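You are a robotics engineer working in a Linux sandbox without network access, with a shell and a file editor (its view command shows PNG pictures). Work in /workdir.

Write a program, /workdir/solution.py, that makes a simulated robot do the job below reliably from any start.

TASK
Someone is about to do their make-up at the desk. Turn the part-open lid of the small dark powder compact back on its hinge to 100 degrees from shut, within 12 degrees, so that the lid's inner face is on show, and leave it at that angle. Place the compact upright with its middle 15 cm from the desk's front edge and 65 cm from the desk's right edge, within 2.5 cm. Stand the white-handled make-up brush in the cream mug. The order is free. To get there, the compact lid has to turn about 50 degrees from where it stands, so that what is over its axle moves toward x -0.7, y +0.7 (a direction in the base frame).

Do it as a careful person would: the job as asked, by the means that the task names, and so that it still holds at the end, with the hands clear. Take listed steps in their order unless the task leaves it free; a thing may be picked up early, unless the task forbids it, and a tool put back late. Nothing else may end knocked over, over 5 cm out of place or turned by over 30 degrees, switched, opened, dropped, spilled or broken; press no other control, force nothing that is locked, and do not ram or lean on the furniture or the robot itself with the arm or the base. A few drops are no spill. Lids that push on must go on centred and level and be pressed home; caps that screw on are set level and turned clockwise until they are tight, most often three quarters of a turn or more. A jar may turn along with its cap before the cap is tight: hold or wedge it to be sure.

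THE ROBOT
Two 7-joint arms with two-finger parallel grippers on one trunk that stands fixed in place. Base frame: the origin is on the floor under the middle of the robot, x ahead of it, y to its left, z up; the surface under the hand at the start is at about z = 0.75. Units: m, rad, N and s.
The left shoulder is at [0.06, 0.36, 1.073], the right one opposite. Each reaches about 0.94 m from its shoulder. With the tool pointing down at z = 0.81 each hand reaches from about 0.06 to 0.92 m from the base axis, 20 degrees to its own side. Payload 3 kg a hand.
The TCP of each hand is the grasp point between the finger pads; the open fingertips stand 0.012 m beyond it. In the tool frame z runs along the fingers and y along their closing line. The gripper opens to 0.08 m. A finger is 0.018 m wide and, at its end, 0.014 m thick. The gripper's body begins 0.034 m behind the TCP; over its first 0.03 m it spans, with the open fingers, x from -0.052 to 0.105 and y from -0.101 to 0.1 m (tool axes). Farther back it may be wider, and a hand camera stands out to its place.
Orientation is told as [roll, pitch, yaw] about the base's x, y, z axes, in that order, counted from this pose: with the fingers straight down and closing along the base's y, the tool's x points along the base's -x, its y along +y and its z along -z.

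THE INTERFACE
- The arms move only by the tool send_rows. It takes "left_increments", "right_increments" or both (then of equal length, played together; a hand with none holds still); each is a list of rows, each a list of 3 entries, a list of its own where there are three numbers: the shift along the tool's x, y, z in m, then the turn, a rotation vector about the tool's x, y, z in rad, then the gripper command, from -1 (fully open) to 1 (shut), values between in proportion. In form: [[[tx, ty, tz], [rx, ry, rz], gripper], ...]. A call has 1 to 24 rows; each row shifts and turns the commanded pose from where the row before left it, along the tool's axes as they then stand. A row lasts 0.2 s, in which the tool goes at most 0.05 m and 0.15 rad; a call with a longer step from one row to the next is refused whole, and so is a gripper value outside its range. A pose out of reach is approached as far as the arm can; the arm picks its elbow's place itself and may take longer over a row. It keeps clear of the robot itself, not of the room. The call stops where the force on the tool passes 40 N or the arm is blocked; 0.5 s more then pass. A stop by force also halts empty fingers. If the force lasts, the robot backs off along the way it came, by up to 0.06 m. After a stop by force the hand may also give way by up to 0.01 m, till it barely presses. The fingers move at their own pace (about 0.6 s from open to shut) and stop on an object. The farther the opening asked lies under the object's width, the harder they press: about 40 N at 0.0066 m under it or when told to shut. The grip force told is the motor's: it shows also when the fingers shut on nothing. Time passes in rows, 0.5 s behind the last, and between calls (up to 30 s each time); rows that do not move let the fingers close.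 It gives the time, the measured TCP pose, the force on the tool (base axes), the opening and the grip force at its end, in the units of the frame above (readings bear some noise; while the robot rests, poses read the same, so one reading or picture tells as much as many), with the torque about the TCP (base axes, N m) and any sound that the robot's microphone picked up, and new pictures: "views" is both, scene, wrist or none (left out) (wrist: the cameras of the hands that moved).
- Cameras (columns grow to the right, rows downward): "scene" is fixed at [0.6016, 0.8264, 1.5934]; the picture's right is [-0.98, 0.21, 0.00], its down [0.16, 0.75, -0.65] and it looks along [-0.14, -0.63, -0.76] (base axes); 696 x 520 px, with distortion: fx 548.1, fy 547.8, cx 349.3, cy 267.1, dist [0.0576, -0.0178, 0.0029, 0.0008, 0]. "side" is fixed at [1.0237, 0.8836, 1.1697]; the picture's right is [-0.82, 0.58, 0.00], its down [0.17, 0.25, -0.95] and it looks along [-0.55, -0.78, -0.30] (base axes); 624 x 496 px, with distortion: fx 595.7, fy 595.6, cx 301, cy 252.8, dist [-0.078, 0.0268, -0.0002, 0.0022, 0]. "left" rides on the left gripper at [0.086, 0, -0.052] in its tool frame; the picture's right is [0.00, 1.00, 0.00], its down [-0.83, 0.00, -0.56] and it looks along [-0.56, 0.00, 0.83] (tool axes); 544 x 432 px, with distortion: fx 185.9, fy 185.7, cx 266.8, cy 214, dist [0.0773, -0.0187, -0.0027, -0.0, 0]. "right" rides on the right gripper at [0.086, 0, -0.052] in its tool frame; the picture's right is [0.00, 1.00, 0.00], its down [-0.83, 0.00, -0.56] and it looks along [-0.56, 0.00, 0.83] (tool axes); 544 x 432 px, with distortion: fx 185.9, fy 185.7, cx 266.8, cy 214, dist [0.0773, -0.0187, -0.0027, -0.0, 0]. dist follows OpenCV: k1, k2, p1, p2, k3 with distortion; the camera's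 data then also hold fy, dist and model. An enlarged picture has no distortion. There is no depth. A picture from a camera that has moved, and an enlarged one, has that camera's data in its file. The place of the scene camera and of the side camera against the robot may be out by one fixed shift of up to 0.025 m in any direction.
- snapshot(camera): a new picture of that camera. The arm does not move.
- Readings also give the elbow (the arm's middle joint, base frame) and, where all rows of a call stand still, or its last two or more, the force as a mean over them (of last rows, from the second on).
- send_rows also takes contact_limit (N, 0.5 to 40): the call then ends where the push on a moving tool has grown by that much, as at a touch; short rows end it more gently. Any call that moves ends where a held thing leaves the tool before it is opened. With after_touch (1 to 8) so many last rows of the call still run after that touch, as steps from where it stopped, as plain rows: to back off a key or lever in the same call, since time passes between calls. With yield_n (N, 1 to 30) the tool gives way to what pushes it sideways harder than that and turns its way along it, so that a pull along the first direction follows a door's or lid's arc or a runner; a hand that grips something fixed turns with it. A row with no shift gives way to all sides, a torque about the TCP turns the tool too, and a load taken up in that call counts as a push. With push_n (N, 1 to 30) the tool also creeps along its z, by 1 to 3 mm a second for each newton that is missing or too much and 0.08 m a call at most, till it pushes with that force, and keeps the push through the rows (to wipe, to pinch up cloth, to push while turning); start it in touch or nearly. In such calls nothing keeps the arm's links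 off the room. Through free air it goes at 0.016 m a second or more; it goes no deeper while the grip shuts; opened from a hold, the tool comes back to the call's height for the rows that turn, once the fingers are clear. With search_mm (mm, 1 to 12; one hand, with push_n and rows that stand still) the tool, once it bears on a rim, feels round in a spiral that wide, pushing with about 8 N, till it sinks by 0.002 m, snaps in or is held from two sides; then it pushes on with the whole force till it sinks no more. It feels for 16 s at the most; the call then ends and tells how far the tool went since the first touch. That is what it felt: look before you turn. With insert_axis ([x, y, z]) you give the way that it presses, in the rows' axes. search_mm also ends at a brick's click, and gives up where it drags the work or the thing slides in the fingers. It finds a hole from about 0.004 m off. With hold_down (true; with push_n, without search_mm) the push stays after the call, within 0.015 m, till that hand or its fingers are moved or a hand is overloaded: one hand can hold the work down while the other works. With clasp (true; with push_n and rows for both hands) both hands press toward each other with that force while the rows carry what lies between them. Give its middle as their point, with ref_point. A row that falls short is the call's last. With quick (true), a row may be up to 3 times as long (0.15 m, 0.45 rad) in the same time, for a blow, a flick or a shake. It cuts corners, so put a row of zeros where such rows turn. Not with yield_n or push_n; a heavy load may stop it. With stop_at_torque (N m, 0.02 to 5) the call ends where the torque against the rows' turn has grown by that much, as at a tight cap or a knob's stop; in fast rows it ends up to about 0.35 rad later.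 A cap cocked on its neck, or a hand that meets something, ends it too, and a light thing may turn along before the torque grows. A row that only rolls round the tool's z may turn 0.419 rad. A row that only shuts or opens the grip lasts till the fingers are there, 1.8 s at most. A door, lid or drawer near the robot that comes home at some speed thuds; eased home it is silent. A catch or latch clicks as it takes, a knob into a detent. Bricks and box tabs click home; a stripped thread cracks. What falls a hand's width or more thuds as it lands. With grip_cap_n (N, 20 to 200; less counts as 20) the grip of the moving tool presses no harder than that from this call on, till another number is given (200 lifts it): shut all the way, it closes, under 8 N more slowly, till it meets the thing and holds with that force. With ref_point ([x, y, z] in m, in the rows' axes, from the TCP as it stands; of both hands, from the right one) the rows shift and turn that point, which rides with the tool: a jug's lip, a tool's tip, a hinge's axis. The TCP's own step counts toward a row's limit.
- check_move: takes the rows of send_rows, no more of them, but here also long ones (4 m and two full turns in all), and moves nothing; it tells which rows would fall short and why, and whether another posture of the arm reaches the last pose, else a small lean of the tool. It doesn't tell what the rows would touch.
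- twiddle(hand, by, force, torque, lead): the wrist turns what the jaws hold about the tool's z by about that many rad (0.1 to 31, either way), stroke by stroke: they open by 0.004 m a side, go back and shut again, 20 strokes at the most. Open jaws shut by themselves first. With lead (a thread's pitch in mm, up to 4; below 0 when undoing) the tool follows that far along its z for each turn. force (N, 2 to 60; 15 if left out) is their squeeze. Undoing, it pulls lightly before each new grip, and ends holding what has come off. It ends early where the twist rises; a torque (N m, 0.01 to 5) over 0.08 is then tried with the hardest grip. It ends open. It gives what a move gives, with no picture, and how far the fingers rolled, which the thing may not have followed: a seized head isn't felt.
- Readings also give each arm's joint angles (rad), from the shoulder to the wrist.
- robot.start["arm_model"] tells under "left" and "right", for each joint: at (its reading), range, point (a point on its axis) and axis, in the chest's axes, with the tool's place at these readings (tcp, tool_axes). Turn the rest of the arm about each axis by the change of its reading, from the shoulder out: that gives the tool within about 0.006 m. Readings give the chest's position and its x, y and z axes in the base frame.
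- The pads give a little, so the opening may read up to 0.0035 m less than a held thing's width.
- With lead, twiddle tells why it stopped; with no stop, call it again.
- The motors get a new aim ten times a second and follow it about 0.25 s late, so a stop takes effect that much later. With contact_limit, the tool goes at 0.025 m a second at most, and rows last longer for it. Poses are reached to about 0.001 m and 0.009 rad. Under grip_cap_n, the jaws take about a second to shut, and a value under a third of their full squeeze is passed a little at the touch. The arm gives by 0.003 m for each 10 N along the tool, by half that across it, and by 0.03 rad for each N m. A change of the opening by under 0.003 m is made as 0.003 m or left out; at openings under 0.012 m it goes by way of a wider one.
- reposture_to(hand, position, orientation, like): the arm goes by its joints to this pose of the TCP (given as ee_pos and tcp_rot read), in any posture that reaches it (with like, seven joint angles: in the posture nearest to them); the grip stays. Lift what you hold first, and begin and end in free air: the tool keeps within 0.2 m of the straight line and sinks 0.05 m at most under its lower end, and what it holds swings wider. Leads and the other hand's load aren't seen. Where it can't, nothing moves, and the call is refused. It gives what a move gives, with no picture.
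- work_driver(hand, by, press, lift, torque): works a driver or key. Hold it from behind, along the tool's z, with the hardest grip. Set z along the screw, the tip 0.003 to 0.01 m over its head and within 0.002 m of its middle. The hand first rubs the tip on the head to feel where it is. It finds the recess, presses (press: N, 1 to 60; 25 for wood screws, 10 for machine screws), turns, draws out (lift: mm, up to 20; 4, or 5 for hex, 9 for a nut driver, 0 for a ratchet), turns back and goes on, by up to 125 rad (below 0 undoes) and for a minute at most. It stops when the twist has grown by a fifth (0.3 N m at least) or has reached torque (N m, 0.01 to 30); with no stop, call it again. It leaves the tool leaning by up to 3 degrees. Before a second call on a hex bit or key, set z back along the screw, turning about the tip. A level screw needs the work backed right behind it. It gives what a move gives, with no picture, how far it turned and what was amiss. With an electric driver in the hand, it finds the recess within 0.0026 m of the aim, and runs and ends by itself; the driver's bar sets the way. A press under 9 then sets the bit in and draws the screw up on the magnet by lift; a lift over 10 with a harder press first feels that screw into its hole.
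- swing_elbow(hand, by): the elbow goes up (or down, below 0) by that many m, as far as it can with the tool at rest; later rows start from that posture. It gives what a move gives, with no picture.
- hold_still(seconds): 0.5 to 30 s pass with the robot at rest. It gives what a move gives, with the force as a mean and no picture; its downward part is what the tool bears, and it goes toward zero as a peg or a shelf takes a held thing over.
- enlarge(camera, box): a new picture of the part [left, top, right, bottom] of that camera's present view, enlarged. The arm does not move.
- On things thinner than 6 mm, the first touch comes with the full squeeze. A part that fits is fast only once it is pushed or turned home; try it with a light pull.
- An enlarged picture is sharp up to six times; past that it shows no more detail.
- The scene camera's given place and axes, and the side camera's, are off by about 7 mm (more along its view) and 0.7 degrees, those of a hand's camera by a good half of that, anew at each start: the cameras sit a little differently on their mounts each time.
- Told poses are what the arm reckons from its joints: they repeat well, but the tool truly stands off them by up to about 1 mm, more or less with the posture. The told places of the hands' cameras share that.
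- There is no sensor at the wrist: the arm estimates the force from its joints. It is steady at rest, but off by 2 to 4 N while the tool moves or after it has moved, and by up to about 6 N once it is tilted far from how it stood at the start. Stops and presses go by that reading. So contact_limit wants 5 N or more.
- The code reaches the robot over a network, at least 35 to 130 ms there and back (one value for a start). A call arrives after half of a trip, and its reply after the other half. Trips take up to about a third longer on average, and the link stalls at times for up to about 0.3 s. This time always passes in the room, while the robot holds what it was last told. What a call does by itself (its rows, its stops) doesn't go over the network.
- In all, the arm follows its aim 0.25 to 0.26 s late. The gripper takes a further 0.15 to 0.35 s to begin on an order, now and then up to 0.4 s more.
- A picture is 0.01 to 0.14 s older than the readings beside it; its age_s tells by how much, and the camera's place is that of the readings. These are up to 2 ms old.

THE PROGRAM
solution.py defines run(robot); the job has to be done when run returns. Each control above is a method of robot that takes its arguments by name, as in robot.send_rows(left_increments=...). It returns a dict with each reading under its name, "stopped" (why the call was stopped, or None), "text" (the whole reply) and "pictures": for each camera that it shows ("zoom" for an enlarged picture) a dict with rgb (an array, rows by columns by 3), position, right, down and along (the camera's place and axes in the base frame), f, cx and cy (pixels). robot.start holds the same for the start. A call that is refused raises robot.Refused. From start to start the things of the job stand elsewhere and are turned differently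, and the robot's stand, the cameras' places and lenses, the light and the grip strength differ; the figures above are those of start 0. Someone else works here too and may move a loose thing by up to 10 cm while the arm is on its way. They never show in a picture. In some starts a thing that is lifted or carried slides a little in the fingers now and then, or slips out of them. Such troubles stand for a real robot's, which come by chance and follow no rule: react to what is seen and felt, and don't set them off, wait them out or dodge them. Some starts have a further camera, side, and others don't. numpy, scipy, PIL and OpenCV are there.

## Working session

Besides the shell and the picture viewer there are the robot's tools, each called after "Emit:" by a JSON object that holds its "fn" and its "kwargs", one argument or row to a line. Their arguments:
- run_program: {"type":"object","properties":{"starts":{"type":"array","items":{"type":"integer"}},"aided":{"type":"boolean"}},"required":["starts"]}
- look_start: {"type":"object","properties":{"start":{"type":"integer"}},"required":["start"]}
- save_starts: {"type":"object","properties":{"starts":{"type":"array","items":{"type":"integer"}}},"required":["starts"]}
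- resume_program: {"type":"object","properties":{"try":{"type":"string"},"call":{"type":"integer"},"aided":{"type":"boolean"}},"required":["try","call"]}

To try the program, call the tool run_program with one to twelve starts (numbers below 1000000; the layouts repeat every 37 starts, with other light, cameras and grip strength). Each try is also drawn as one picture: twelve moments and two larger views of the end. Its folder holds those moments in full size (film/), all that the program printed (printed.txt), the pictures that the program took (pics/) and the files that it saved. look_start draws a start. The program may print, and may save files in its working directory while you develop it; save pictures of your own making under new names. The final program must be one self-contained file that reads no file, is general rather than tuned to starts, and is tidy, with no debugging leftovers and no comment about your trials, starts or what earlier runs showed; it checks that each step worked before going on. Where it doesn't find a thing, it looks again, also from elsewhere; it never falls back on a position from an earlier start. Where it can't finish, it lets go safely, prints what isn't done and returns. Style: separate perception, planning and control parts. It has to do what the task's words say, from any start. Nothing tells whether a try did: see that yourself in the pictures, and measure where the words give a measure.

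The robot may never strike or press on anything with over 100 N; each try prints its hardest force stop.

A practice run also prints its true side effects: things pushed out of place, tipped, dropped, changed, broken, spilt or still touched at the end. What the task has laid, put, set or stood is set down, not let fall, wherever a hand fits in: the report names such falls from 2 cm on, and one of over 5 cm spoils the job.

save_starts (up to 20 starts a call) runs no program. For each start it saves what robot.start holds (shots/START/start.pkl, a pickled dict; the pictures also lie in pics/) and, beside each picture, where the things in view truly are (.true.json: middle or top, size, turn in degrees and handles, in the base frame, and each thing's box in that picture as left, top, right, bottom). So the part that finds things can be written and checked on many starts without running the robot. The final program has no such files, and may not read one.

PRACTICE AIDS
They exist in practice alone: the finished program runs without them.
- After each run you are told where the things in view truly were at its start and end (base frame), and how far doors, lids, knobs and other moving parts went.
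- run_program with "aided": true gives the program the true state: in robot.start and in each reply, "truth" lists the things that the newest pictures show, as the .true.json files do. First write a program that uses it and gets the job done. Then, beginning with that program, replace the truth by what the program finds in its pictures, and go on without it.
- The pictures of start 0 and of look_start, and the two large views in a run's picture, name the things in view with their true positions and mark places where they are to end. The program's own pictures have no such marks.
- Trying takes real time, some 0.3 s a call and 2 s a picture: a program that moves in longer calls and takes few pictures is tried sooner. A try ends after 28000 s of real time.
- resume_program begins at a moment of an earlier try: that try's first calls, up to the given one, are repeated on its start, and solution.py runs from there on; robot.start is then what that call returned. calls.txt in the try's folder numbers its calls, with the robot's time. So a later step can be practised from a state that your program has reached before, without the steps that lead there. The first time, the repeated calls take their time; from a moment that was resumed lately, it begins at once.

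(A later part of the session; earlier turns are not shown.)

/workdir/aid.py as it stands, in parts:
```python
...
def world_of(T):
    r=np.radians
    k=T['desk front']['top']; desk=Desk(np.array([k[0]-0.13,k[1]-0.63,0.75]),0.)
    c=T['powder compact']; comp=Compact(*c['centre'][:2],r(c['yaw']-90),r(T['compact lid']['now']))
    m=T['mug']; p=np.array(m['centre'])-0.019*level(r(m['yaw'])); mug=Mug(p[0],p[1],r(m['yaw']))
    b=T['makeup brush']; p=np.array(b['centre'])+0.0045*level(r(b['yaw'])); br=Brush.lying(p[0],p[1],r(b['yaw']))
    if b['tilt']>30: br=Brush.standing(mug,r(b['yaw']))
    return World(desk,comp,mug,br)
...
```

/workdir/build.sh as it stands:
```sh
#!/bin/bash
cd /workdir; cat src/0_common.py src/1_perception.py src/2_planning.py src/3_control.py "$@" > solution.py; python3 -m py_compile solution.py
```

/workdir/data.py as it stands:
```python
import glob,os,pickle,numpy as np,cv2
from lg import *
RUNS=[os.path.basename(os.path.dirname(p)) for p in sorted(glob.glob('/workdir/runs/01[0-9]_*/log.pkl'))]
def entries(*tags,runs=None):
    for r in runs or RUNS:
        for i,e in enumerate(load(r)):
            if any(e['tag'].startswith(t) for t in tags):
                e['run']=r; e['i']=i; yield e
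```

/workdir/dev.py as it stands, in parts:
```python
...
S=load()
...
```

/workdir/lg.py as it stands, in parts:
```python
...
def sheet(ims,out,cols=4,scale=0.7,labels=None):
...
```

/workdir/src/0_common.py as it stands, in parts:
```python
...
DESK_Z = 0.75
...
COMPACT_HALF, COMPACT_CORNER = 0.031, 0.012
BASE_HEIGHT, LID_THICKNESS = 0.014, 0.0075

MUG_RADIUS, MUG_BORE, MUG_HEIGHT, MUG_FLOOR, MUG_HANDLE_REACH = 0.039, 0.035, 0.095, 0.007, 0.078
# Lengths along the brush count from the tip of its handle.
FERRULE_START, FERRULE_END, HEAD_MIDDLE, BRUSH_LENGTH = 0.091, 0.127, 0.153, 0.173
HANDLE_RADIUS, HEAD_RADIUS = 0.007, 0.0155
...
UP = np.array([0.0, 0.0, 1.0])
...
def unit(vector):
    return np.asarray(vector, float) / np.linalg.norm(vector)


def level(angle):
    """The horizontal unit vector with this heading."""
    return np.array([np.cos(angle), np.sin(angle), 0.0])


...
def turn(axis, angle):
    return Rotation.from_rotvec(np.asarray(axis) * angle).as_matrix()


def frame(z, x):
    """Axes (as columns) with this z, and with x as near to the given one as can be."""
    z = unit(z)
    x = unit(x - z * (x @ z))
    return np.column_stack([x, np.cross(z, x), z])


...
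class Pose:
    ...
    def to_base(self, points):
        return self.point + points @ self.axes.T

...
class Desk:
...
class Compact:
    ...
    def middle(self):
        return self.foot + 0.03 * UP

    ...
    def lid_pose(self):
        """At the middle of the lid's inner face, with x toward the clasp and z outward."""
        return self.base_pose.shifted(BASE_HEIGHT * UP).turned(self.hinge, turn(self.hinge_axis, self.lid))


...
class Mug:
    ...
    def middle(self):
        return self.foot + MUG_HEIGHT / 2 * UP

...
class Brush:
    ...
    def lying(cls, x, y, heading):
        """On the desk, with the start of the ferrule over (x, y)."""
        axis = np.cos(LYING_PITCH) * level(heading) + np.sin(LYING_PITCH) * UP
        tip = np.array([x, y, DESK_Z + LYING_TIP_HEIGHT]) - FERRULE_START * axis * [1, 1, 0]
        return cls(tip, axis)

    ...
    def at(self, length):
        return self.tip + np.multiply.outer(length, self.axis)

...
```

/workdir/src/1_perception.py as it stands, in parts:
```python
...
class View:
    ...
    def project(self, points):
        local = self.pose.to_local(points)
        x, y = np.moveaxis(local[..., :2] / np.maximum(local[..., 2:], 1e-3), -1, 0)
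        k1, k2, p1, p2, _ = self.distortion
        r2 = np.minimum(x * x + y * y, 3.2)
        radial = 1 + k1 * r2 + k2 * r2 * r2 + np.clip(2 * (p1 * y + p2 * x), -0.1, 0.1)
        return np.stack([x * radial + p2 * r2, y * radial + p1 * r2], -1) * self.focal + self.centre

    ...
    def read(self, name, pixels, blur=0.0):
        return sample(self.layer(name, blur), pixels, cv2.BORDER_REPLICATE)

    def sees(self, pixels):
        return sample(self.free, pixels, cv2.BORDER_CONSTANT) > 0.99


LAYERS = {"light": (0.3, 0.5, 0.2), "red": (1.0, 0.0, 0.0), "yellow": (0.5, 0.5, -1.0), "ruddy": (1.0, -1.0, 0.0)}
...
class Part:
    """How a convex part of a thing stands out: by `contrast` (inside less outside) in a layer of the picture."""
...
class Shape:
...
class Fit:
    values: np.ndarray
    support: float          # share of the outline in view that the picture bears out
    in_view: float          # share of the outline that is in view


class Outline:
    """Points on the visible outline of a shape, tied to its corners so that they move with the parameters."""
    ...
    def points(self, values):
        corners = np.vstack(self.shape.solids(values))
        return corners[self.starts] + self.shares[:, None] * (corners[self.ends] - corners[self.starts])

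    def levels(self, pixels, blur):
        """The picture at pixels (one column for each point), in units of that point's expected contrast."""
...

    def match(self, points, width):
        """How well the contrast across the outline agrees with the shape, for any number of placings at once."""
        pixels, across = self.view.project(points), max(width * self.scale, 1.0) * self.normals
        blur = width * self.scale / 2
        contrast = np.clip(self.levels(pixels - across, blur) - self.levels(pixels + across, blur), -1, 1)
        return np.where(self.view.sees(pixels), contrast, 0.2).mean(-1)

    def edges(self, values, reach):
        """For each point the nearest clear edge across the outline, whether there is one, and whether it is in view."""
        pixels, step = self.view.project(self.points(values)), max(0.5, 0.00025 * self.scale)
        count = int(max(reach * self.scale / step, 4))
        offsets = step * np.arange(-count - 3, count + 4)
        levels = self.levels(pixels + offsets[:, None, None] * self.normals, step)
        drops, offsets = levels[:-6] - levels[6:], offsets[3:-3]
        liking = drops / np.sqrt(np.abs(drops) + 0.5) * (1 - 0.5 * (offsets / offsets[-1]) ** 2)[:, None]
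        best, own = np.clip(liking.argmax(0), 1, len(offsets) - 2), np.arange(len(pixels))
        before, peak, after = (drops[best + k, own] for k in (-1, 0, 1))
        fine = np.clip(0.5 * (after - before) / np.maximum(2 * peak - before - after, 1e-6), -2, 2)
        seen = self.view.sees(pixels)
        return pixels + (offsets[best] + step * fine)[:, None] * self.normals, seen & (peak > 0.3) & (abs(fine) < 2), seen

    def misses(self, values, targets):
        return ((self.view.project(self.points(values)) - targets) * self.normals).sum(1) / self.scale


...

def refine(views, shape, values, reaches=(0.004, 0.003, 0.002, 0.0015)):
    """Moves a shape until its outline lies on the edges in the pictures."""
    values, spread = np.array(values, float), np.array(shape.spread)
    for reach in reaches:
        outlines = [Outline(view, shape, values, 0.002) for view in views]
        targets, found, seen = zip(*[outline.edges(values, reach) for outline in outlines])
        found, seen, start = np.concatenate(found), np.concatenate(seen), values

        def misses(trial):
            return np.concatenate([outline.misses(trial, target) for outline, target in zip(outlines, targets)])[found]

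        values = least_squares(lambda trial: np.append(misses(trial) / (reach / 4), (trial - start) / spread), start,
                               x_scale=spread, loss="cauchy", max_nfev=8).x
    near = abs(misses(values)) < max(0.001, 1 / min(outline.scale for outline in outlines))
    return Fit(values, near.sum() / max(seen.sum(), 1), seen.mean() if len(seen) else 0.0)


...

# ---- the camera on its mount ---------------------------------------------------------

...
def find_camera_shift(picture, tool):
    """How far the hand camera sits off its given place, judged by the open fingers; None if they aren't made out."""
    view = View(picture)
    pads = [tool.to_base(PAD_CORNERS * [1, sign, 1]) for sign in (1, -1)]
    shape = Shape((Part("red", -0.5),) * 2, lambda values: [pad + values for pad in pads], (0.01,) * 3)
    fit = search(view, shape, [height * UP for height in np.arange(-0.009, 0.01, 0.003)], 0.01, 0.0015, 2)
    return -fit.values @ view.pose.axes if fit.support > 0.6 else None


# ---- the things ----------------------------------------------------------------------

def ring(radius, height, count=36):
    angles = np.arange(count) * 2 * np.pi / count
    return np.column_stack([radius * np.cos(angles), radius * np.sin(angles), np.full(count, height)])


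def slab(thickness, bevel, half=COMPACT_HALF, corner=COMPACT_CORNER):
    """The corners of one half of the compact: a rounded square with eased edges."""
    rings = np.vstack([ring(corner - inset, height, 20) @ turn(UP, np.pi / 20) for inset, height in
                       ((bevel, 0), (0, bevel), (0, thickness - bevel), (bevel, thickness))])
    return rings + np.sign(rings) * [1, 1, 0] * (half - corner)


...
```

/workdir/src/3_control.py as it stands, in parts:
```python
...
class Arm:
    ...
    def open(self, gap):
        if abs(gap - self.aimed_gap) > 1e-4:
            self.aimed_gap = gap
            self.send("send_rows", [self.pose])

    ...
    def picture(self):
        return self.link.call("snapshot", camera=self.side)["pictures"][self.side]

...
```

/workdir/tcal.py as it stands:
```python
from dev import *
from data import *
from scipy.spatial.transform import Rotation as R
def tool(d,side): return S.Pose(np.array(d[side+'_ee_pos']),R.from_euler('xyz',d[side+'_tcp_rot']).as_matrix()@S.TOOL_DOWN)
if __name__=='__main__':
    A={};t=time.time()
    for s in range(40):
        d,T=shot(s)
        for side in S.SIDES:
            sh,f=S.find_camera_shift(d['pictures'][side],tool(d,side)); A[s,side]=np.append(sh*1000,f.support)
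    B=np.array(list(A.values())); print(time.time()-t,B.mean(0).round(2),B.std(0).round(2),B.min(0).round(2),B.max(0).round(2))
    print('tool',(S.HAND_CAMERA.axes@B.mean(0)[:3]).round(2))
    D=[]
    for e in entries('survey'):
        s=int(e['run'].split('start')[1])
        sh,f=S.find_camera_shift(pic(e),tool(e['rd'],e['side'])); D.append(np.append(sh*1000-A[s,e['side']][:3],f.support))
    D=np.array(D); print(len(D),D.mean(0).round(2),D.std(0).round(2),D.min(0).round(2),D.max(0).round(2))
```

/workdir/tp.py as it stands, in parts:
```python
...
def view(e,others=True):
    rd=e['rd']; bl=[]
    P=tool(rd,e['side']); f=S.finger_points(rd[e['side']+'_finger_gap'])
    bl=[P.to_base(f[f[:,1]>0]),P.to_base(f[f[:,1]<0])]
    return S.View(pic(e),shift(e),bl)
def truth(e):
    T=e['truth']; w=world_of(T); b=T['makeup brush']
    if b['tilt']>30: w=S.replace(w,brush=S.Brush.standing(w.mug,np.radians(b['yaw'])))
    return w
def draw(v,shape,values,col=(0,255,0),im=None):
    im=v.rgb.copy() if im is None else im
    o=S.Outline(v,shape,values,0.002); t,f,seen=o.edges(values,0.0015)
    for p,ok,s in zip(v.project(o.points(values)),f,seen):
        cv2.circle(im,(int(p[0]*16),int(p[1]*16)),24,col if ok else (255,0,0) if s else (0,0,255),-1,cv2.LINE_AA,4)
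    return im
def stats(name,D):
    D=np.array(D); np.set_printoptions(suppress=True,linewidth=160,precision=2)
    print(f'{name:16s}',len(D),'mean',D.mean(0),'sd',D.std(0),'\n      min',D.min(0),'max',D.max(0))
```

View /workdir/v/s.png

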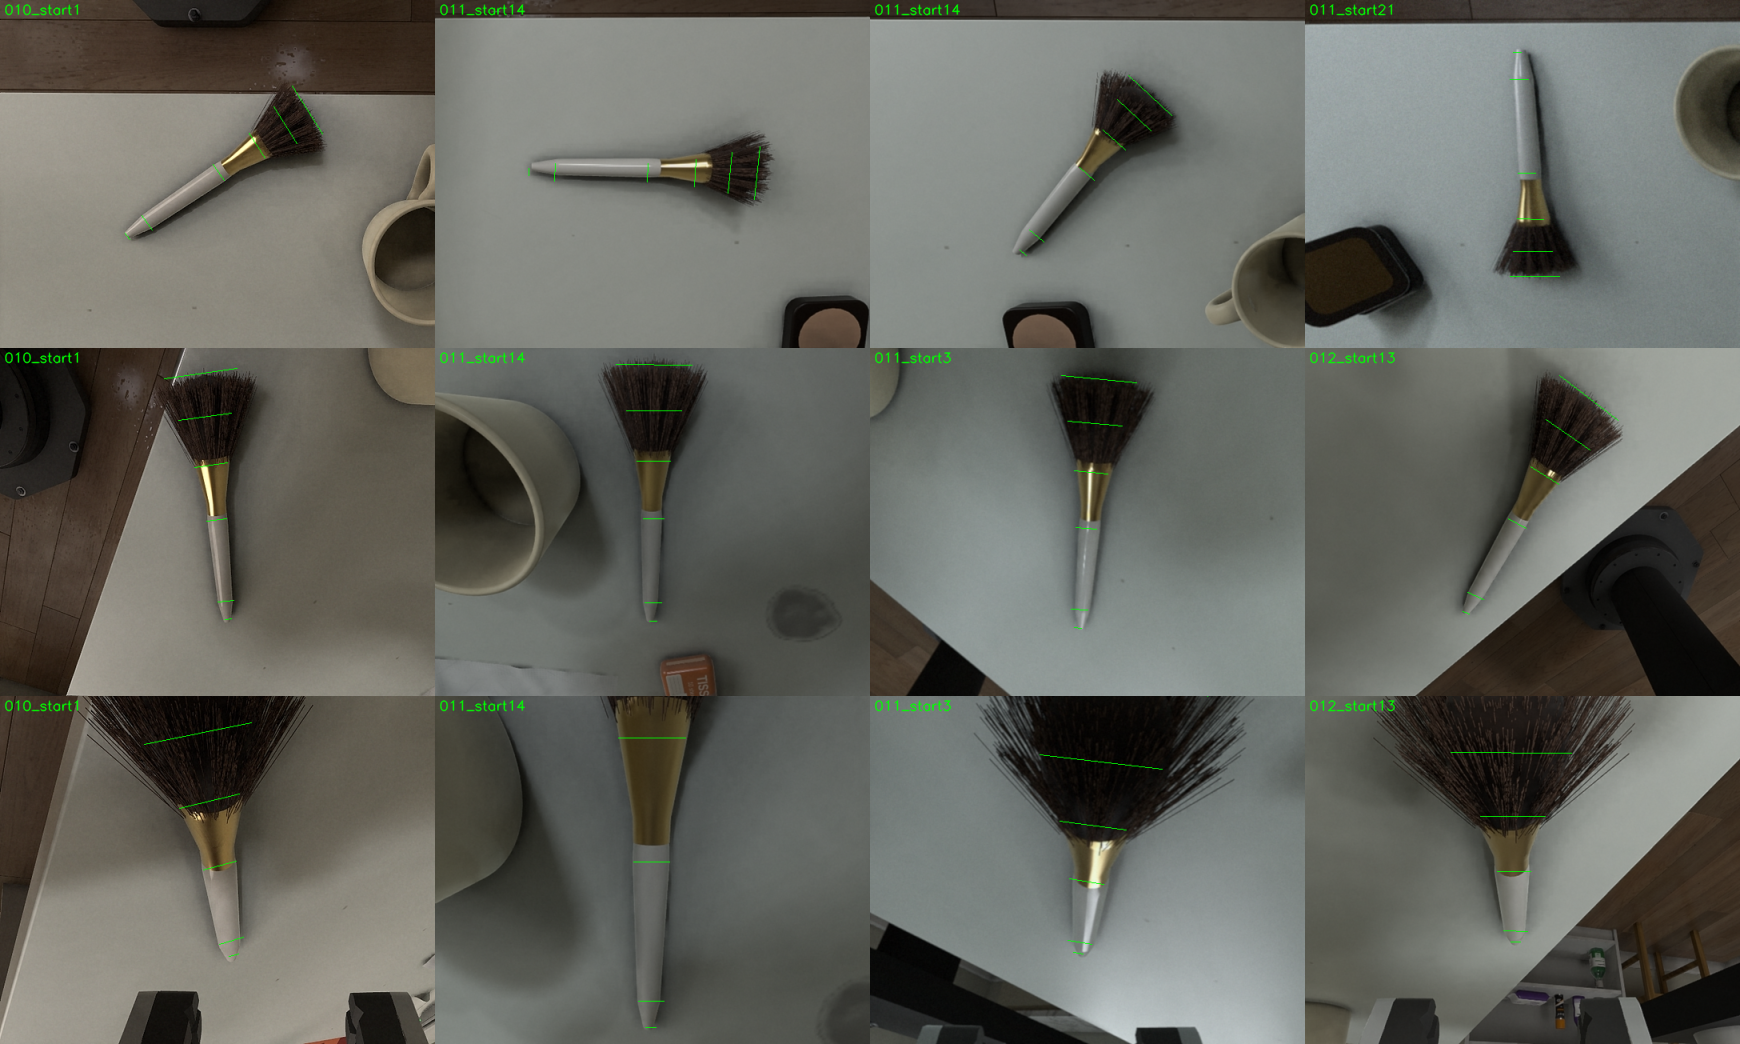

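```bash
cd /workdir && python3 - <<'EOF'
from tp import *
ss=np.arange(-0.01,0.19,0.00025); ts=np.arange(-0.04,0.04,0.00025)
A=[];Y=[]
for e in entries('look brush'):
    v=view(e); b=truth(e).brush; side=S.unit(np.cross(b.axis,S.UP))
    G=b.at(ss)[None]+ts[:,None,None]*side
    l=v.read('red',v.project(G)); y=v.read('yellow',v.project(G)); A.append(l-np.median(l)); Y.append(y-np.median(y))
A=np.median(A,0);Y=np.median(Y,0)
im=np.hstack([np.clip(160+A*120,0,255),np.clip(80+Y*250,0,255)]).astype(np.uint8)
cv2.imwrite('v/t.png',im)
c=len(ts)//2
print('yellow along',[(round(s,3),round(float(Y[c-16:c+16,i].mean()),2)) for i,s in enumerate(ss) if i%4==0 and (0.090<s<0.1 or 0.127<s<0.138)])
for s in (0.1,0.11,0.12,0.128):
    i=np.argmin(abs(ss-s)); print(s,'ferrule r',(Y[:,i]>0.3).sum()*0.125)
for s in (0.135,0.145,0.155,0.165,0.17,0.175):
    i=np.argmin(abs(ss-s)); print(s,'head r',(A[:,i]<-0.55).sum()*0.125)
EOF
```

```text
yellow along [(np.float64(0.09), 0.01), (np.float64(0.091), 0.01), (np.float64(0.092), 0.01), (np.float64(0.093), 0.01), (np.float64(0.094), 0.01), (np.float64(0.095), 0.03), (np.float64(0.096), 0.1), (np.float64(0.097), 0.32), (np.float64(0.098), 0.45), (np.float64(0.099), 0.48), (np.float64(0.127), 0.49), (np.float64(0.128), 0.47), (np.float64(0.129), 0.46), (np.float64(0.13), 0.44), (np.float64(0.131), 0.41), (np.float64(0.132), 0.36), (np.float64(0.133), 0.28), (np.float64(0.134), 0.21), (np.float64(0.135), 0.19), (np.float64(0.136), 0.19), (np.float64(0.137), 0.19)]
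0.1 ferrule r 6.0
0.11 ferrule r 7.0
0.12 ferrule r 8.625
0.128 ferrule r 10.0
0.135 head r 15.125
0.145 head r 18.875
0.155 head r 22.75
0.165 head r 25.625
0.17 head r 21.625
0.175 head r 0.0
```

View /workdir/v/t.png

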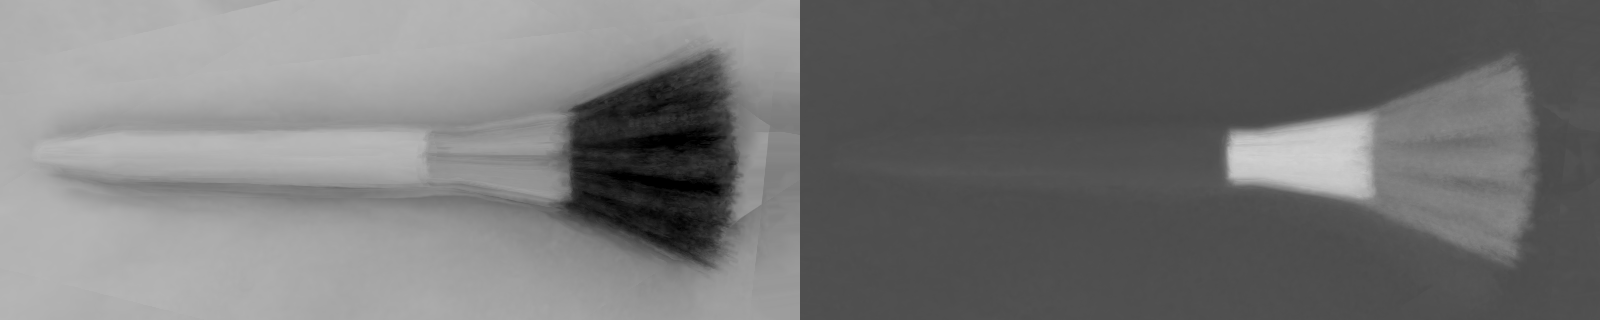

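```bash
cd /workdir && python3 - <<'EOF'
p='src/0_common.py'; s=open(p).read()
s=s.replace("= 0.091, 0.127, 0.153, 0.173","= 0.097, 0.132, 0.153, 0.173")
s=s.replace("BASE_HEIGHT, LID_THICKNESS = 0.014, 0.0075","BASE_HEIGHT, LID_THICKNESS, POWDER_RADIUS = 0.014, 0.0075, 0.0254")
open(p,'w').write(s)
for p in ('aid.py','dev.py'):
    s=open(p).read().replace('+0.0045*','+0.0105*'); open(p,'w').write(s)
p='src/1_perception.py'; s=open(p).read()
i=s.index('def slab(')
s=s[:i]+'''def slab(low, high, bevel=0.001):
    """The corners of one half of the compact: a rounded square with eased edges."""
    rings = np.vstack([ring(COMPACT_CORNER - inset, height, 20) @ turn(UP, np.pi / 20) for inset, height in
                       ((bevel, low), (0, low + bevel), (0, high - bevel), (bevel, high))])
    return rings + np.sign(rings) * [1, 1, 0] * (COMPACT_HALF - COMPACT_CORNER - 0.0002)


def lathe(*profile, count=36):
    """The corners of a round solid, from (radius, height) pairs."""
    return np.vstack([ring(radius, height, count) for radius, height in profile])


BASE_CORNERS, LID_CORNERS = slab(0, BASE_HEIGHT), slab(0.0005, LID_THICKNESS)
POWDER_RIM = ring(POWDER_RADIUS, BASE_HEIGHT)
MUG_CORNERS = (lathe((MUG_RADIUS - 0.003, 0), (MUG_RADIUS, 0.005), (MUG_RADIUS, MUG_HEIGHT - 0.001)),
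               ring(MUG_BORE, MUG_HEIGHT - 0.001), ring(MUG_RADIUS, MUG_HEIGHT - 0.001))
BRUSH_CORNERS = (lathe((0.0033, 0), (HANDLE_RADIUS, 0.02), (0.0063, FERRULE_START), count=12),
                 lathe((0.006, FERRULE_START), (0.0102, FERRULE_END), count=12),
                 lathe((0.012, FERRULE_END), (0.025, 0.165), (0.012, BRUSH_LENGTH), count=16))


def compact_solids(values):
    compact = Compact(*values)
    base = compact.base_pose
    return base.to_base(BASE_CORNERS), compact.lid_pose.to_base(LID_CORNERS), base.to_base(POWDER_RIM)


def mug_solids(values):
    return [corners + Mug(*values).foot for corners in MUG_CORNERS]


def brush_solids(brush):
    pose = Pose(brush.tip, frame(brush.axis, level(brush.heading + np.pi / 2)))
    return [np.maximum(pose.to_base(corners), [-np.inf, -np.inf, DESK_Z]) for corners in BRUSH_CORNERS]


COMPACT_SHAPE = Shape((Part("red", -0.5, (1,)), Part("red", -0.5, (0,)), Part("red", 0.5, (1,))),
                      compact_solids, (0.01, 0.01, 0.2, 0.2))
MUG_SHAPE = Shape((Part("yellow", 0.08), Part("light", -0.12), Part("light", 0.12)), mug_solids, (0.01, 0.01))
BRUSH_PARTS = (Part("light", 0.12, (1, 2)), Part("yellow", 0.25, (2,)), Part("red", -0.5))
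BRUSH_SHAPE = Shape(BRUSH_PARTS, lambda values: brush_solids(Brush.lying(*values)), (0.01, 0.01, 0.2))
'''
open(p,'w').write(s)
EOF
cat >> tp.py <<'EOF'
def parts(v,shape,values):
    o=S.Outline(v,shape,values,0.002); t,f,seen=o.edges(values,0.002); m=o.misses(values,t); ok=f&(abs(m)<max(0.001,1/o.scale))
    r=[]
    for k in range(len(shape.parts)):
        own=(o.numbers==k)&seen; r+=[ok[own].mean() if own.any() else 0, 1000*np.median(m[own&f]) if (own&f).any() else 0]
    return r
EOF
cat > t1.py <<'EOF'
from tp import *
ims=[];lab=[]
for tag in ('far mug','watch over','watch down'):
    D=[];t=time.time()
    for e in entries(tag):
        v=view(e); c=truth(e).mug; tv=np.array([c.x,c.y])
        f=S.refine([v],S.MUG_SHAPE,tv); d=f.values-tv
        D.append([*(d[:2]*1000),f.support,f.in_view,*parts(v,S.MUG_SHAPE,f.values)])
        if len(D) in (1,7): ims.append(draw(v,S.MUG_SHAPE,f.values)); lab.append(np.round(D[-1][:4],1))
    stats(tag,D); print(time.time()-t)
for tag in ('far brush','look brush','confirm brush'):
    D=[];t=time.time()
    for e in entries(tag):
        v=view(e); c=truth(e).brush; tv=np.array([*c.middle[:2],c.heading])
        if c.stands: continue
        f=S.refine([v],S.BRUSH_SHAPE,tv); d=f.values-tv; a=S.level(c.heading)[:2]
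        D.append([d[:2]@a*1000,(d[1]*a[0]-d[0]*a[1])*1000,np.degrees(d[2]),f.support,f.in_view,*parts(v,S.BRUSH_SHAPE,f.values)])
        if len(D) in (1,7): ims.append(draw(v,S.BRUSH_SHAPE,f.values)); lab.append(np.round(D[-1][:5],1))
    stats(tag,D); print(time.time()-t)
sheet(ims[:12],'s',cols=4,scale=0.8,labels=lab)
EOF
python3 t1.py
```

```text
far mug          65 mean [-0.37 -0.1   0.47  1.    0.58 -0.17  0.41 -0.52  0.45 -0.18] sd [1.68 2.18 0.07 0.01 0.13 0.23 0.09 0.23 0.14 0.34] 
      min [-3.18 -5.23  0.28  0.96  0.27 -0.69  0.16 -1.05  0.16 -1.16] max [4.44 5.19 0.6  1.   0.78 0.43 0.69 0.01 0.84 0.8 ]
4.7429587841033936
watch over       13 mean [ 1.07 -0.5   0.57  1.    0.65 -0.06  0.72 -0.18  0.39 -0.48] sd [1.66 3.41 0.13 0.   0.13 0.18 0.19 0.18 0.24 0.4 ] 
      min [-1.99 -8.89  0.22  1.    0.3  -0.3   0.14 -0.47  0.05 -0.96] max [3.92 3.9  0.74 1.   0.82 0.28 0.91 0.2  0.9  0.43]
0.5925965309143066
watch down       13 mean [ 0.99  0.07  0.33  1.    0.49  0.04  0.32 -0.25  0.08  0.  ] sd [1.6  2.05 0.07 0.   0.1  0.12 0.13 0.34 0.08 0.65] 
      min [-2.47 -4.71  0.23  1.    0.31 -0.27  0.02 -1.4   0.   -1.61] max [ 3.67  2.93  0.46  1.    0.68  0.18  0.59 -0.04  0.28  1.01]
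0.5994083881378174
far brush        19 mean [-0.14  1.05 -0.3   0.61  0.99  0.74  0.05  0.64  0.01  0.52 -0.13] sd [1.57 1.75 0.87 0.13 0.03 0.21 0.11 0.19 0.31 0.09 0.23] 
      min [-3.73 -3.83 -1.89  0.25  0.85  0.18 -0.15  0.05 -0.86  0.38 -0.72] max [1.77 3.24 1.68 0.75 1.   0.97 0.35 0.93 0.54 0.67 0.24]
1.3956775665283203
look brush       19 mean [ 0.12  0.65 -0.53  0.69  1.    0.84  0.05  0.79  0.05  0.6  -0.19] sd [0.84 1.01 0.54 0.06 0.   0.13 0.13 0.1  0.14 0.08 0.17] 
      min [-1.7  -1.99 -1.24  0.54  1.    0.45 -0.28  0.58 -0.31  0.43 -0.57] max [1.23 2.01 0.34 0.77 1.   0.96 0.27 0.9  0.39 0.72 0.19]
1.0894567966461182
confirm brush    19 mean [-0.39  0.21 -0.59  0.74  0.72  0.77  0.18  0.92  0.    0.61 -0.06] sd [1.1  0.65 0.42 0.07 0.07 0.19 0.45 0.11 0.17 0.1  0.19] 
      min [-2.88 -1.05 -1.32  0.54  0.5   0.24 -0.33  0.62 -0.44  0.36 -0.76] max [1.15 1.25 0.35 0.84 0.85 0.99 1.51 1.   0.26 0.73 0.14]
1.3756861686706543
```

View /workdir/v/s.png

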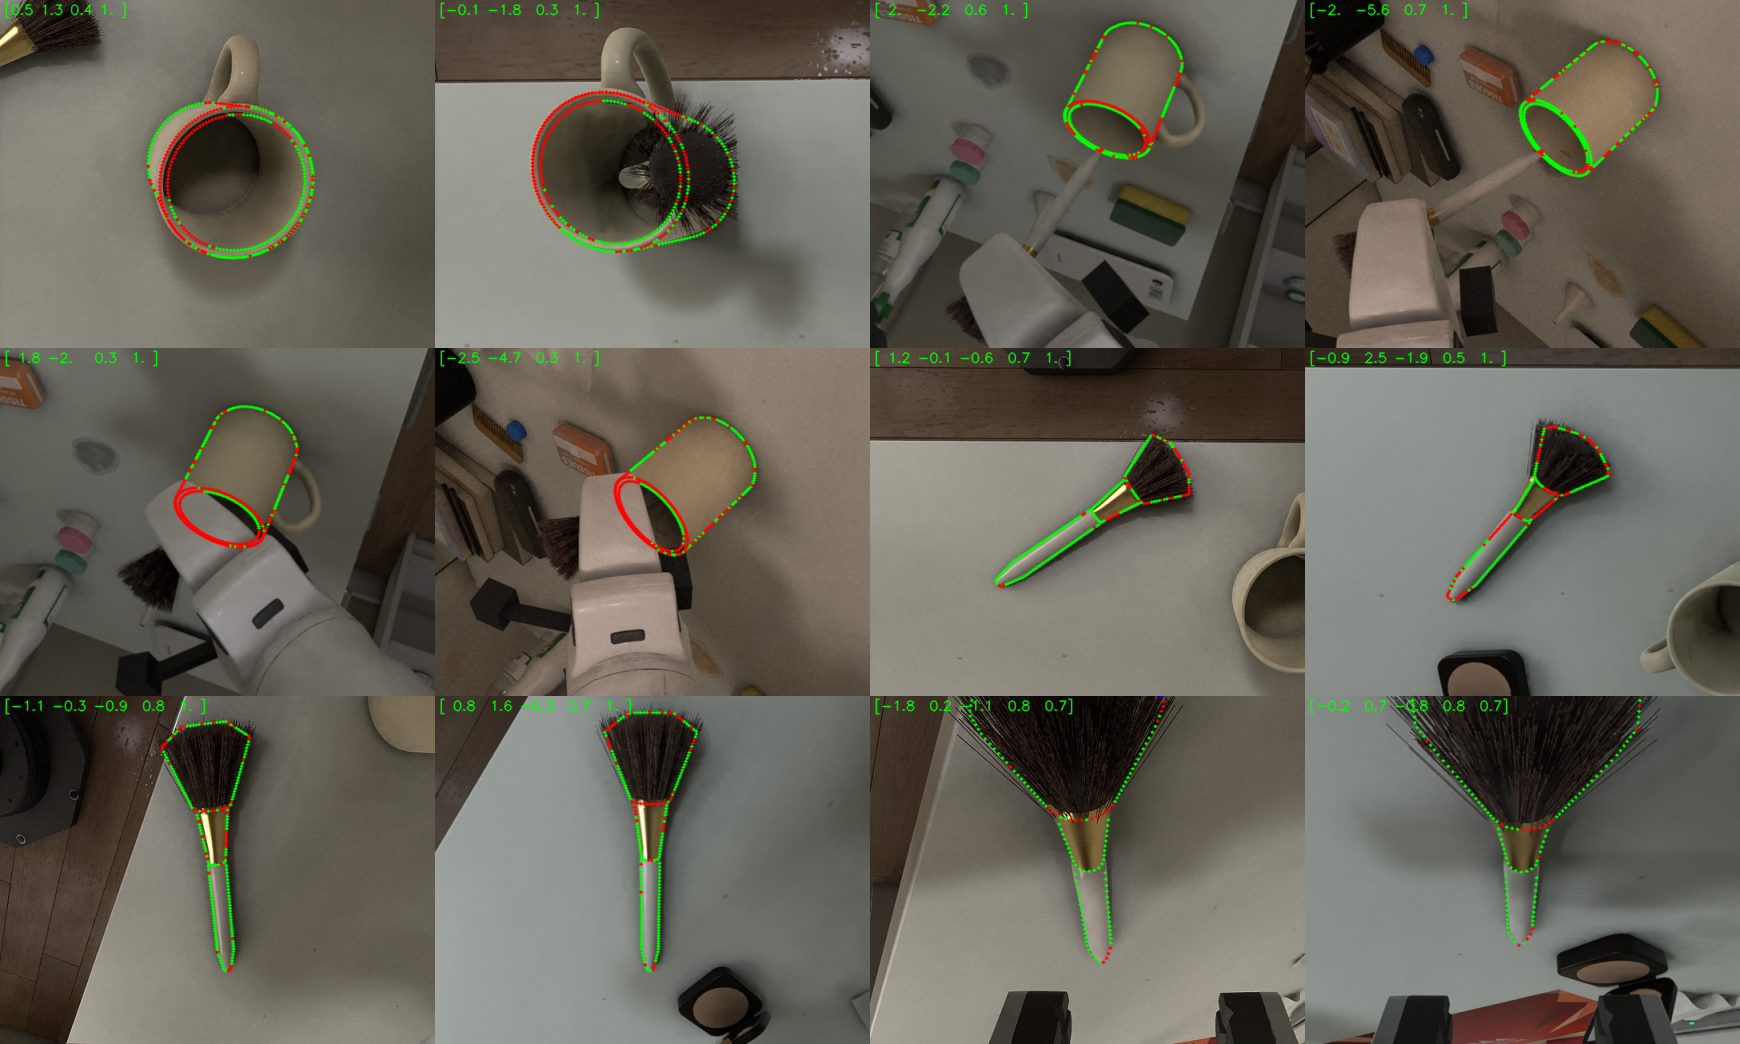

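```bash
cd /workdir && python3 - <<'EOF'
p='src/1_perception.py'; s=open(p).read()
s=s.replace('''    support: float          # share of the outline in view that the picture bears out
    in_view: float          # share of the outline that is in view
''','''    match: float            # how well the picture bears out the outline that is in view: 1 fully, 0 as by chance
    weakest: float          # the same for the part that does worst
    in_view: float          # share of the outline that is in view

    @property
    def merit(self):
        return self.match * np.sqrt(self.in_view)
''')
s=s.replace('''    def match(self, points, width):
        """How well the contrast across the outline agrees with the shape, for any number of placings at once."""
        pixels, across = self.view.project(points), max(width * self.scale, 1.0) * self.normals
        blur = width * self.scale / 2
        contrast = np.clip(self.levels(pixels - across, blur) - self.levels(pixels + across, blur), -1, 1)
        return np.where(self.view.sees(pixels), contrast, 0.2).mean(-1)
''','''    def contrasts(self, points, width):
        """The contrast across the outline (1: as expected) and what is in view, for any number of placings at once."""
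        pixels, across = self.view.project(points), max(width * self.scale, 1.5)
        inside, outside = (self.levels(pixels + sign * across * self.normals, across / 2) for sign in (-1, 1))
        return np.clip(inside - outside, -1, 1), self.view.sees(pixels)
''')
i=s.index('def refine('); j=s.index('# ---- the camera on its mount')
s=s[:i]+'''def rate(view, shape, values):
    outline = Outline(view, shape, values, 0.002)
    contrasts, seen = outline.contrasts(outline.points(values), 0.002)
    shown = [contrasts[seen & (outline.numbers == number)] for number in range(len(shape.parts))]
    weakest = min((own.mean() for own in shown if len(own) >= 12), default=0.0)
    return Fit(values, contrasts[seen].sum() / max(seen.sum(), 1), weakest, seen.mean())


def refine(view, shape, values):
    """Moves a shape until its outline lies on the edges in the picture."""
    values, spread = np.array(values, float), np.array(shape.spread)
    for reach in (0.004, 0.003, 0.002, 0.0015):
        outline, start = Outline(view, shape, values, 0.002), values
        targets, found = outline.edges(values, reach)

        def errors(trial):
            return np.append(outline.misses(trial, targets)[found] / (reach / 4), (trial - start) / spread)

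        values = least_squares(errors, start, x_scale=spread, loss="cauchy", max_nfev=8).x
    return rate(view, shape, values)


def search(view, shape, starts, radius, width=0.003, count=4):
    """Tries each start (x and y first) at all places within the radius, and refines the best few."""
    ticks = width * np.arange(-int(radius / width), int(radius / width) + 1)
    shifts = np.array([(x, y, 0.0) for x, y in product(ticks, ticks) if np.hypot(x, y) <= radius + width])
    trials = []
    for start in np.array(starts, float):
        outline = Outline(view, shape, start, 0.005)
        contrasts, seen = outline.contrasts(outline.points(start) + shifts[:, None], width)
        matches = np.where(seen, contrasts, 0.2).mean(1)
        trials.append((matches.max(), np.concatenate([start[:2] + shifts[matches.argmax(), :2], start[2:]])))
    fits = [refine(view, shape, values) for _, values in sorted(trials, key=lambda trial: -trial[0])[:count]]
    return max(fits, key=lambda fit: fit.merit)


'''+s[j:]
s=s.replace('''"""For each point the nearest clear edge across the outline, whether there is one, and whether it is in view."""''','''"""For each point the nearest clear edge across the outline, and whether there is one."""''')
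s=s.replace('''        seen = self.view.sees(pixels)
        return pixels + (offsets[best] + step * fine)[:, None] * self.normals, seen & (peak > 0.3) & (abs(fine) < 2), seen
''','''        found = self.view.sees(pixels) & (peak > 0.3) & (abs(fine) < 2)
        return pixels + (offsets[best] + step * fine)[:, None] * self.normals, found
''')
s=s.replace("if fit.support > 0.6 else None","if fit.weakest > 0.5 else None")
s=s.replace("ring(MUG_BORE, MUG_HEIGHT - 0.001), ring(MUG_RADIUS, MUG_HEIGHT - 0.001))","ring(MUG_BORE + 0.0005, MUG_HEIGHT - 0.001))")
s=s.replace(''', Part("light", -0.12), Part("light", 0.12))''',''', Part("light", -0.12))''')
s=s.replace('''# ---- the things ----''','''# ---- the desk ------------------------------------------------------------------------

def edge_strength(views, points, inward, width):
    """How plainly lines (given as points along them) part the light desk from darker ground."""
    total, count = 0.0, 0
    for view in views:
        inner, outer = view.project(points + width * inward), view.project(points - width * inward)
        seen = view.sees(inner) & view.sees(outer)
        total = total + (np.tanh(2 * (view.read("light", inner) - view.read("light", outer))) * seen).sum(-1)
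        count = count + seen.sum(-1)
    return total / np.maximum(count, 0.6 * points.shape[-2])


def find_front_edge(views):
    """A point of the desk's front edge and the heading from there to the back."""
    best = np.array([0.5, 0.0, DESK_Z]), 0.0
    for reach, swing, steps, width in ((0.25, 0.15, 100, 0.005), (0.008, 0.012, 32, 0.003)):
        point, heading = best
        trials = []
        for angle in heading + np.linspace(-swing, swing, 31):
            starts = point + np.outer(np.linspace(-reach, reach, steps), level(angle))
            lines = starts[:, None] + np.outer(np.linspace(-0.45, 0.45, 60), level(angle + np.pi / 2))
            strengths = edge_strength(views, lines, level(angle), width)
            trials.append((strengths.max(), (starts[strengths.argmax()], angle)))
        strength, best = max(trials, key=lambda trial: trial[0])
    return best if strength > 0.4 else None


def find_desk(views):
    front = find_front_edge(views)
    if front is None:
        return None
    point, heading = front
    left = level(heading + np.pi / 2)
    corners = point - np.outer(np.arange(0.3, 1.1, 0.0005), left)
    lines = corners[:, None] + np.outer(np.linspace(0.02, 0.24, 40), level(heading))
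    strengths = edge_strength(views, lines, left, 0.004)
    plain = np.flatnonzero(strengths > max(0.3, 0.6 * strengths.max()))
    if not len(plain):
        return None
    return Desk(corners[plain[0] + strengths[plain[0]:plain[0] + 24].argmax()], heading)


# ---- the things ----''')
open(p,'w').write(s)
p='tp.py'; s=open(p).read()
s=s.replace("t,f,seen=o.edges(values,0.0015)","c,seen=o.contrasts(o.points(values),0.002); f=seen&(c>0.5)")
s=s[:s.index('def parts(')]
s+='''
def surveys(runs=None):
    last=None
    for e in entries('survey',runs=runs):
        if e['side']=='left': last=e
        else: yield last,e
'''
open(p,'w').write(s)
EOF
cat > t1.py <<'EOF'
from tp import *
D=[];t=time.time();ims=[]
for a,b in surveys():
    V=[view(a),view(b)]; k=truth(b).desk; d=S.find_desk(V)
    D.append([*(d.corner-k.corner)[:2]*1000,np.degrees(d.heading),*(d.goal-k.goal)[:2]*1000])
    if a['i']==0 and len(ims)<8:
        xs=np.arange(-0.1,0.4,0.001);ys=np.arange(-0.25,0.25,0.001)
        G=k.corner+np.stack([*np.meshgrid(xs,ys,indexing='ij'),np.zeros((len(xs),len(ys)))],-1)
        ims.append(cv2.remap(V[1].rgb,V[1].project(G).astype(np.float32),None,1))
stats('desk',D); print(time.time()-t)
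sheet(ims,'s',cols=4,scale=0.6)
EOF
python3 t1.py
```

```text
desk             65 mean [-2.91  0.75 -0.04 -2.5   0.65] sd [2.18 3.09 0.14 1.5  3.03] 
      min [-7.53 -5.5  -0.32 -5.97 -5.62] max [0.47 5.51 0.23 0.8  5.15]
13.6458158493042
```

View /workdir/v/s.png

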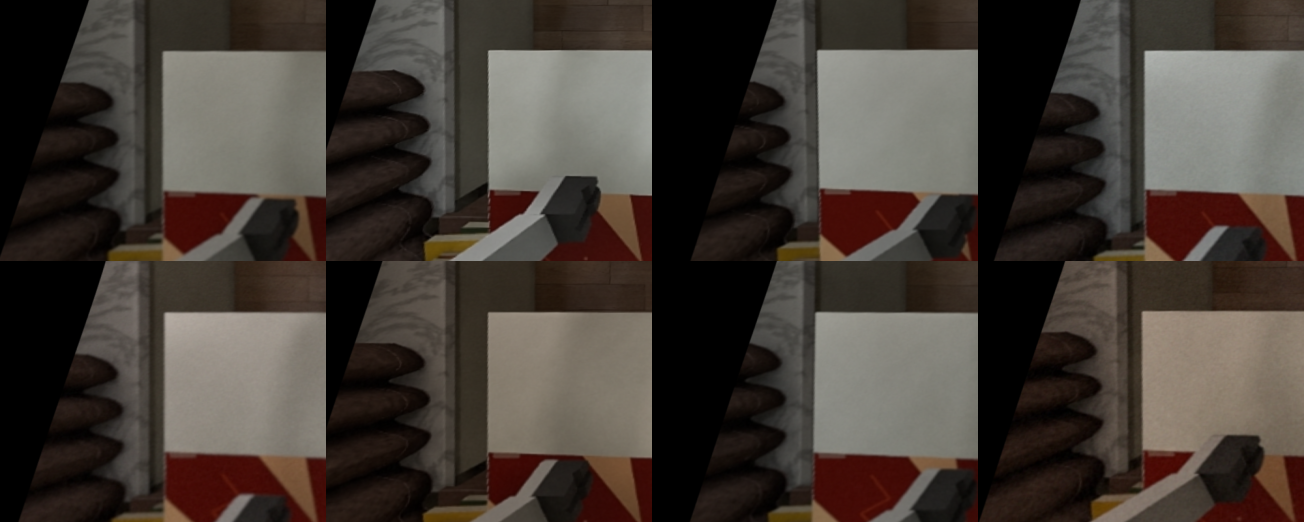

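```bash
cd /workdir && cat > t1.py <<'EOF'
from tp import *
E=[e for e in entries('far mug','watch over') if e['truth']['makeup brush']['tilt']<30 or e['tag'][0]=='w']
V=[view(e) for e in E]
X=[S.refine(v,S.MUG_SHAPE,[truth(e).mug.x,truth(e).mug.y]).values for e,v in zip(E,V)]
C=[]
for v,x in zip(V,X):
    o=S.Outline(v,S.MUG_SHAPE,x,0.002); p=v.project(o.points(x)); a=0.002*o.scale
    for n,l in enumerate(((1,0,0),(0,1,0),(0,0,1))): S.LAYERS[n]=l
    c=np.stack([v.read(n,p-a*o.normals,a/2)-v.read(n,p+a*o.normals,a/2) for n in range(3)],-1); C.append((c,o.numbers))
from scipy.optimize import minimize
for k in (0,1):
    c=np.vstack([c[n==k] for c,n in C]); print(k,c.mean(0))
    for w in ((.5,.5,-1),(0,1,-1),(-.5,1.5,-1),(0,1.1,-1),(0,1.2,-1),(.3,.8,-1),(.5,.6,-1),(-.3,-.5,-.2),(0,0,-1),(0.5,0.3,-1),(.5,0,-1)):
        s=c@w; print(w,np.percentile(s,[2,10,25,50,75]).round(3),(np.percentile(s,10)/np.median(s)).round(2))
# handle rectified
A=[]
rs=np.arange(0,0.09,0.0005);zs=np.arange(0.1,0,-0.0005)
for e,v,x in zip(E,V,X):
    m=truth(e).mug; f=np.array([*x,0.75]); h=S.level(m.handle)
    d=S.unit(f+0.05*S.UP-v.pose.point)
    if abs(np.cross(h,S.UP)@d)>0.55:
        G=f+rs[None,:,None]*h+zs[:,None,None]*S.UP
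        A.append(cv2.remap(v.rgb,v.project(G).astype(np.float32),None,1))
cv2.imwrite('v/t.png',np.hstack(A[:8])[...,::-1])
EOF
python3 t1.py
```

```text
0 [0.16919443 0.13220431 0.06626964]
(0.5, 0.5, -1) [-0.011  0.035  0.068  0.089  0.109] 0.4
(0, 1, -1) [-0.009  0.027  0.052  0.07   0.087] 0.39
(-0.5, 1.5, -1) [-0.009  0.018  0.035  0.05   0.063] 0.36
(0, 1.1, -1) [0.003 0.043 0.07  0.085 0.095] 0.51
(0, 1.2, -1) [-0.01   0.034  0.079  0.1    0.116] 0.34
(0.3, 0.8, -1) [0.002 0.049 0.081 0.097 0.109] 0.51
(0.5, 0.6, -1) [0.001 0.054 0.087 0.105 0.118] 0.51
(-0.3, -0.5, -0.2) [-0.561 -0.369 -0.258 -0.158 -0.019] 2.34
(0, 0, -1) [-0.552 -0.324 -0.203 -0.089  0.055] 3.64
(0.5, 0.3, -1) [-0.109 -0.017  0.019  0.057  0.097] -0.29
(0.5, 0, -1) [-0.273 -0.126 -0.056  0.01   0.088] -12.11
1 [-0.34612778 -0.36286578 -0.40411982]
(0.5, 0.5, -1) [-0.003  0.008  0.022  0.047  0.074] 0.16
(0, 1, -1) [-0.003  0.005  0.017  0.039  0.061] 0.14
(-0.5, 1.5, -1) [-0.005  0.003  0.013  0.03   0.049] 0.1
(0, 1.1, -1) [-0.06  -0.041 -0.015  0.006  0.026] -7.19
(0, 1.2, -1) [-0.146 -0.111 -0.075 -0.019  0.006] 5.88
(0.3, 0.8, -1) [-0.057 -0.038 -0.01   0.009  0.032] -4.04
(0.5, 0.6, -1) [-0.056 -0.037 -0.008  0.013  0.036] -2.93
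(-0.3, -0.5, -0.2) [-0.038  0.05   0.133  0.307  0.545] 0.16
(0, 0, -1) [-0.005  0.072  0.158  0.344  0.58 ] 0.21
(0.5, 0.3, -1) [0.016 0.036 0.063 0.104 0.169] 0.35
(0.5, 0, -1) [0.017 0.054 0.105 0.197 0.327] 0.27
```

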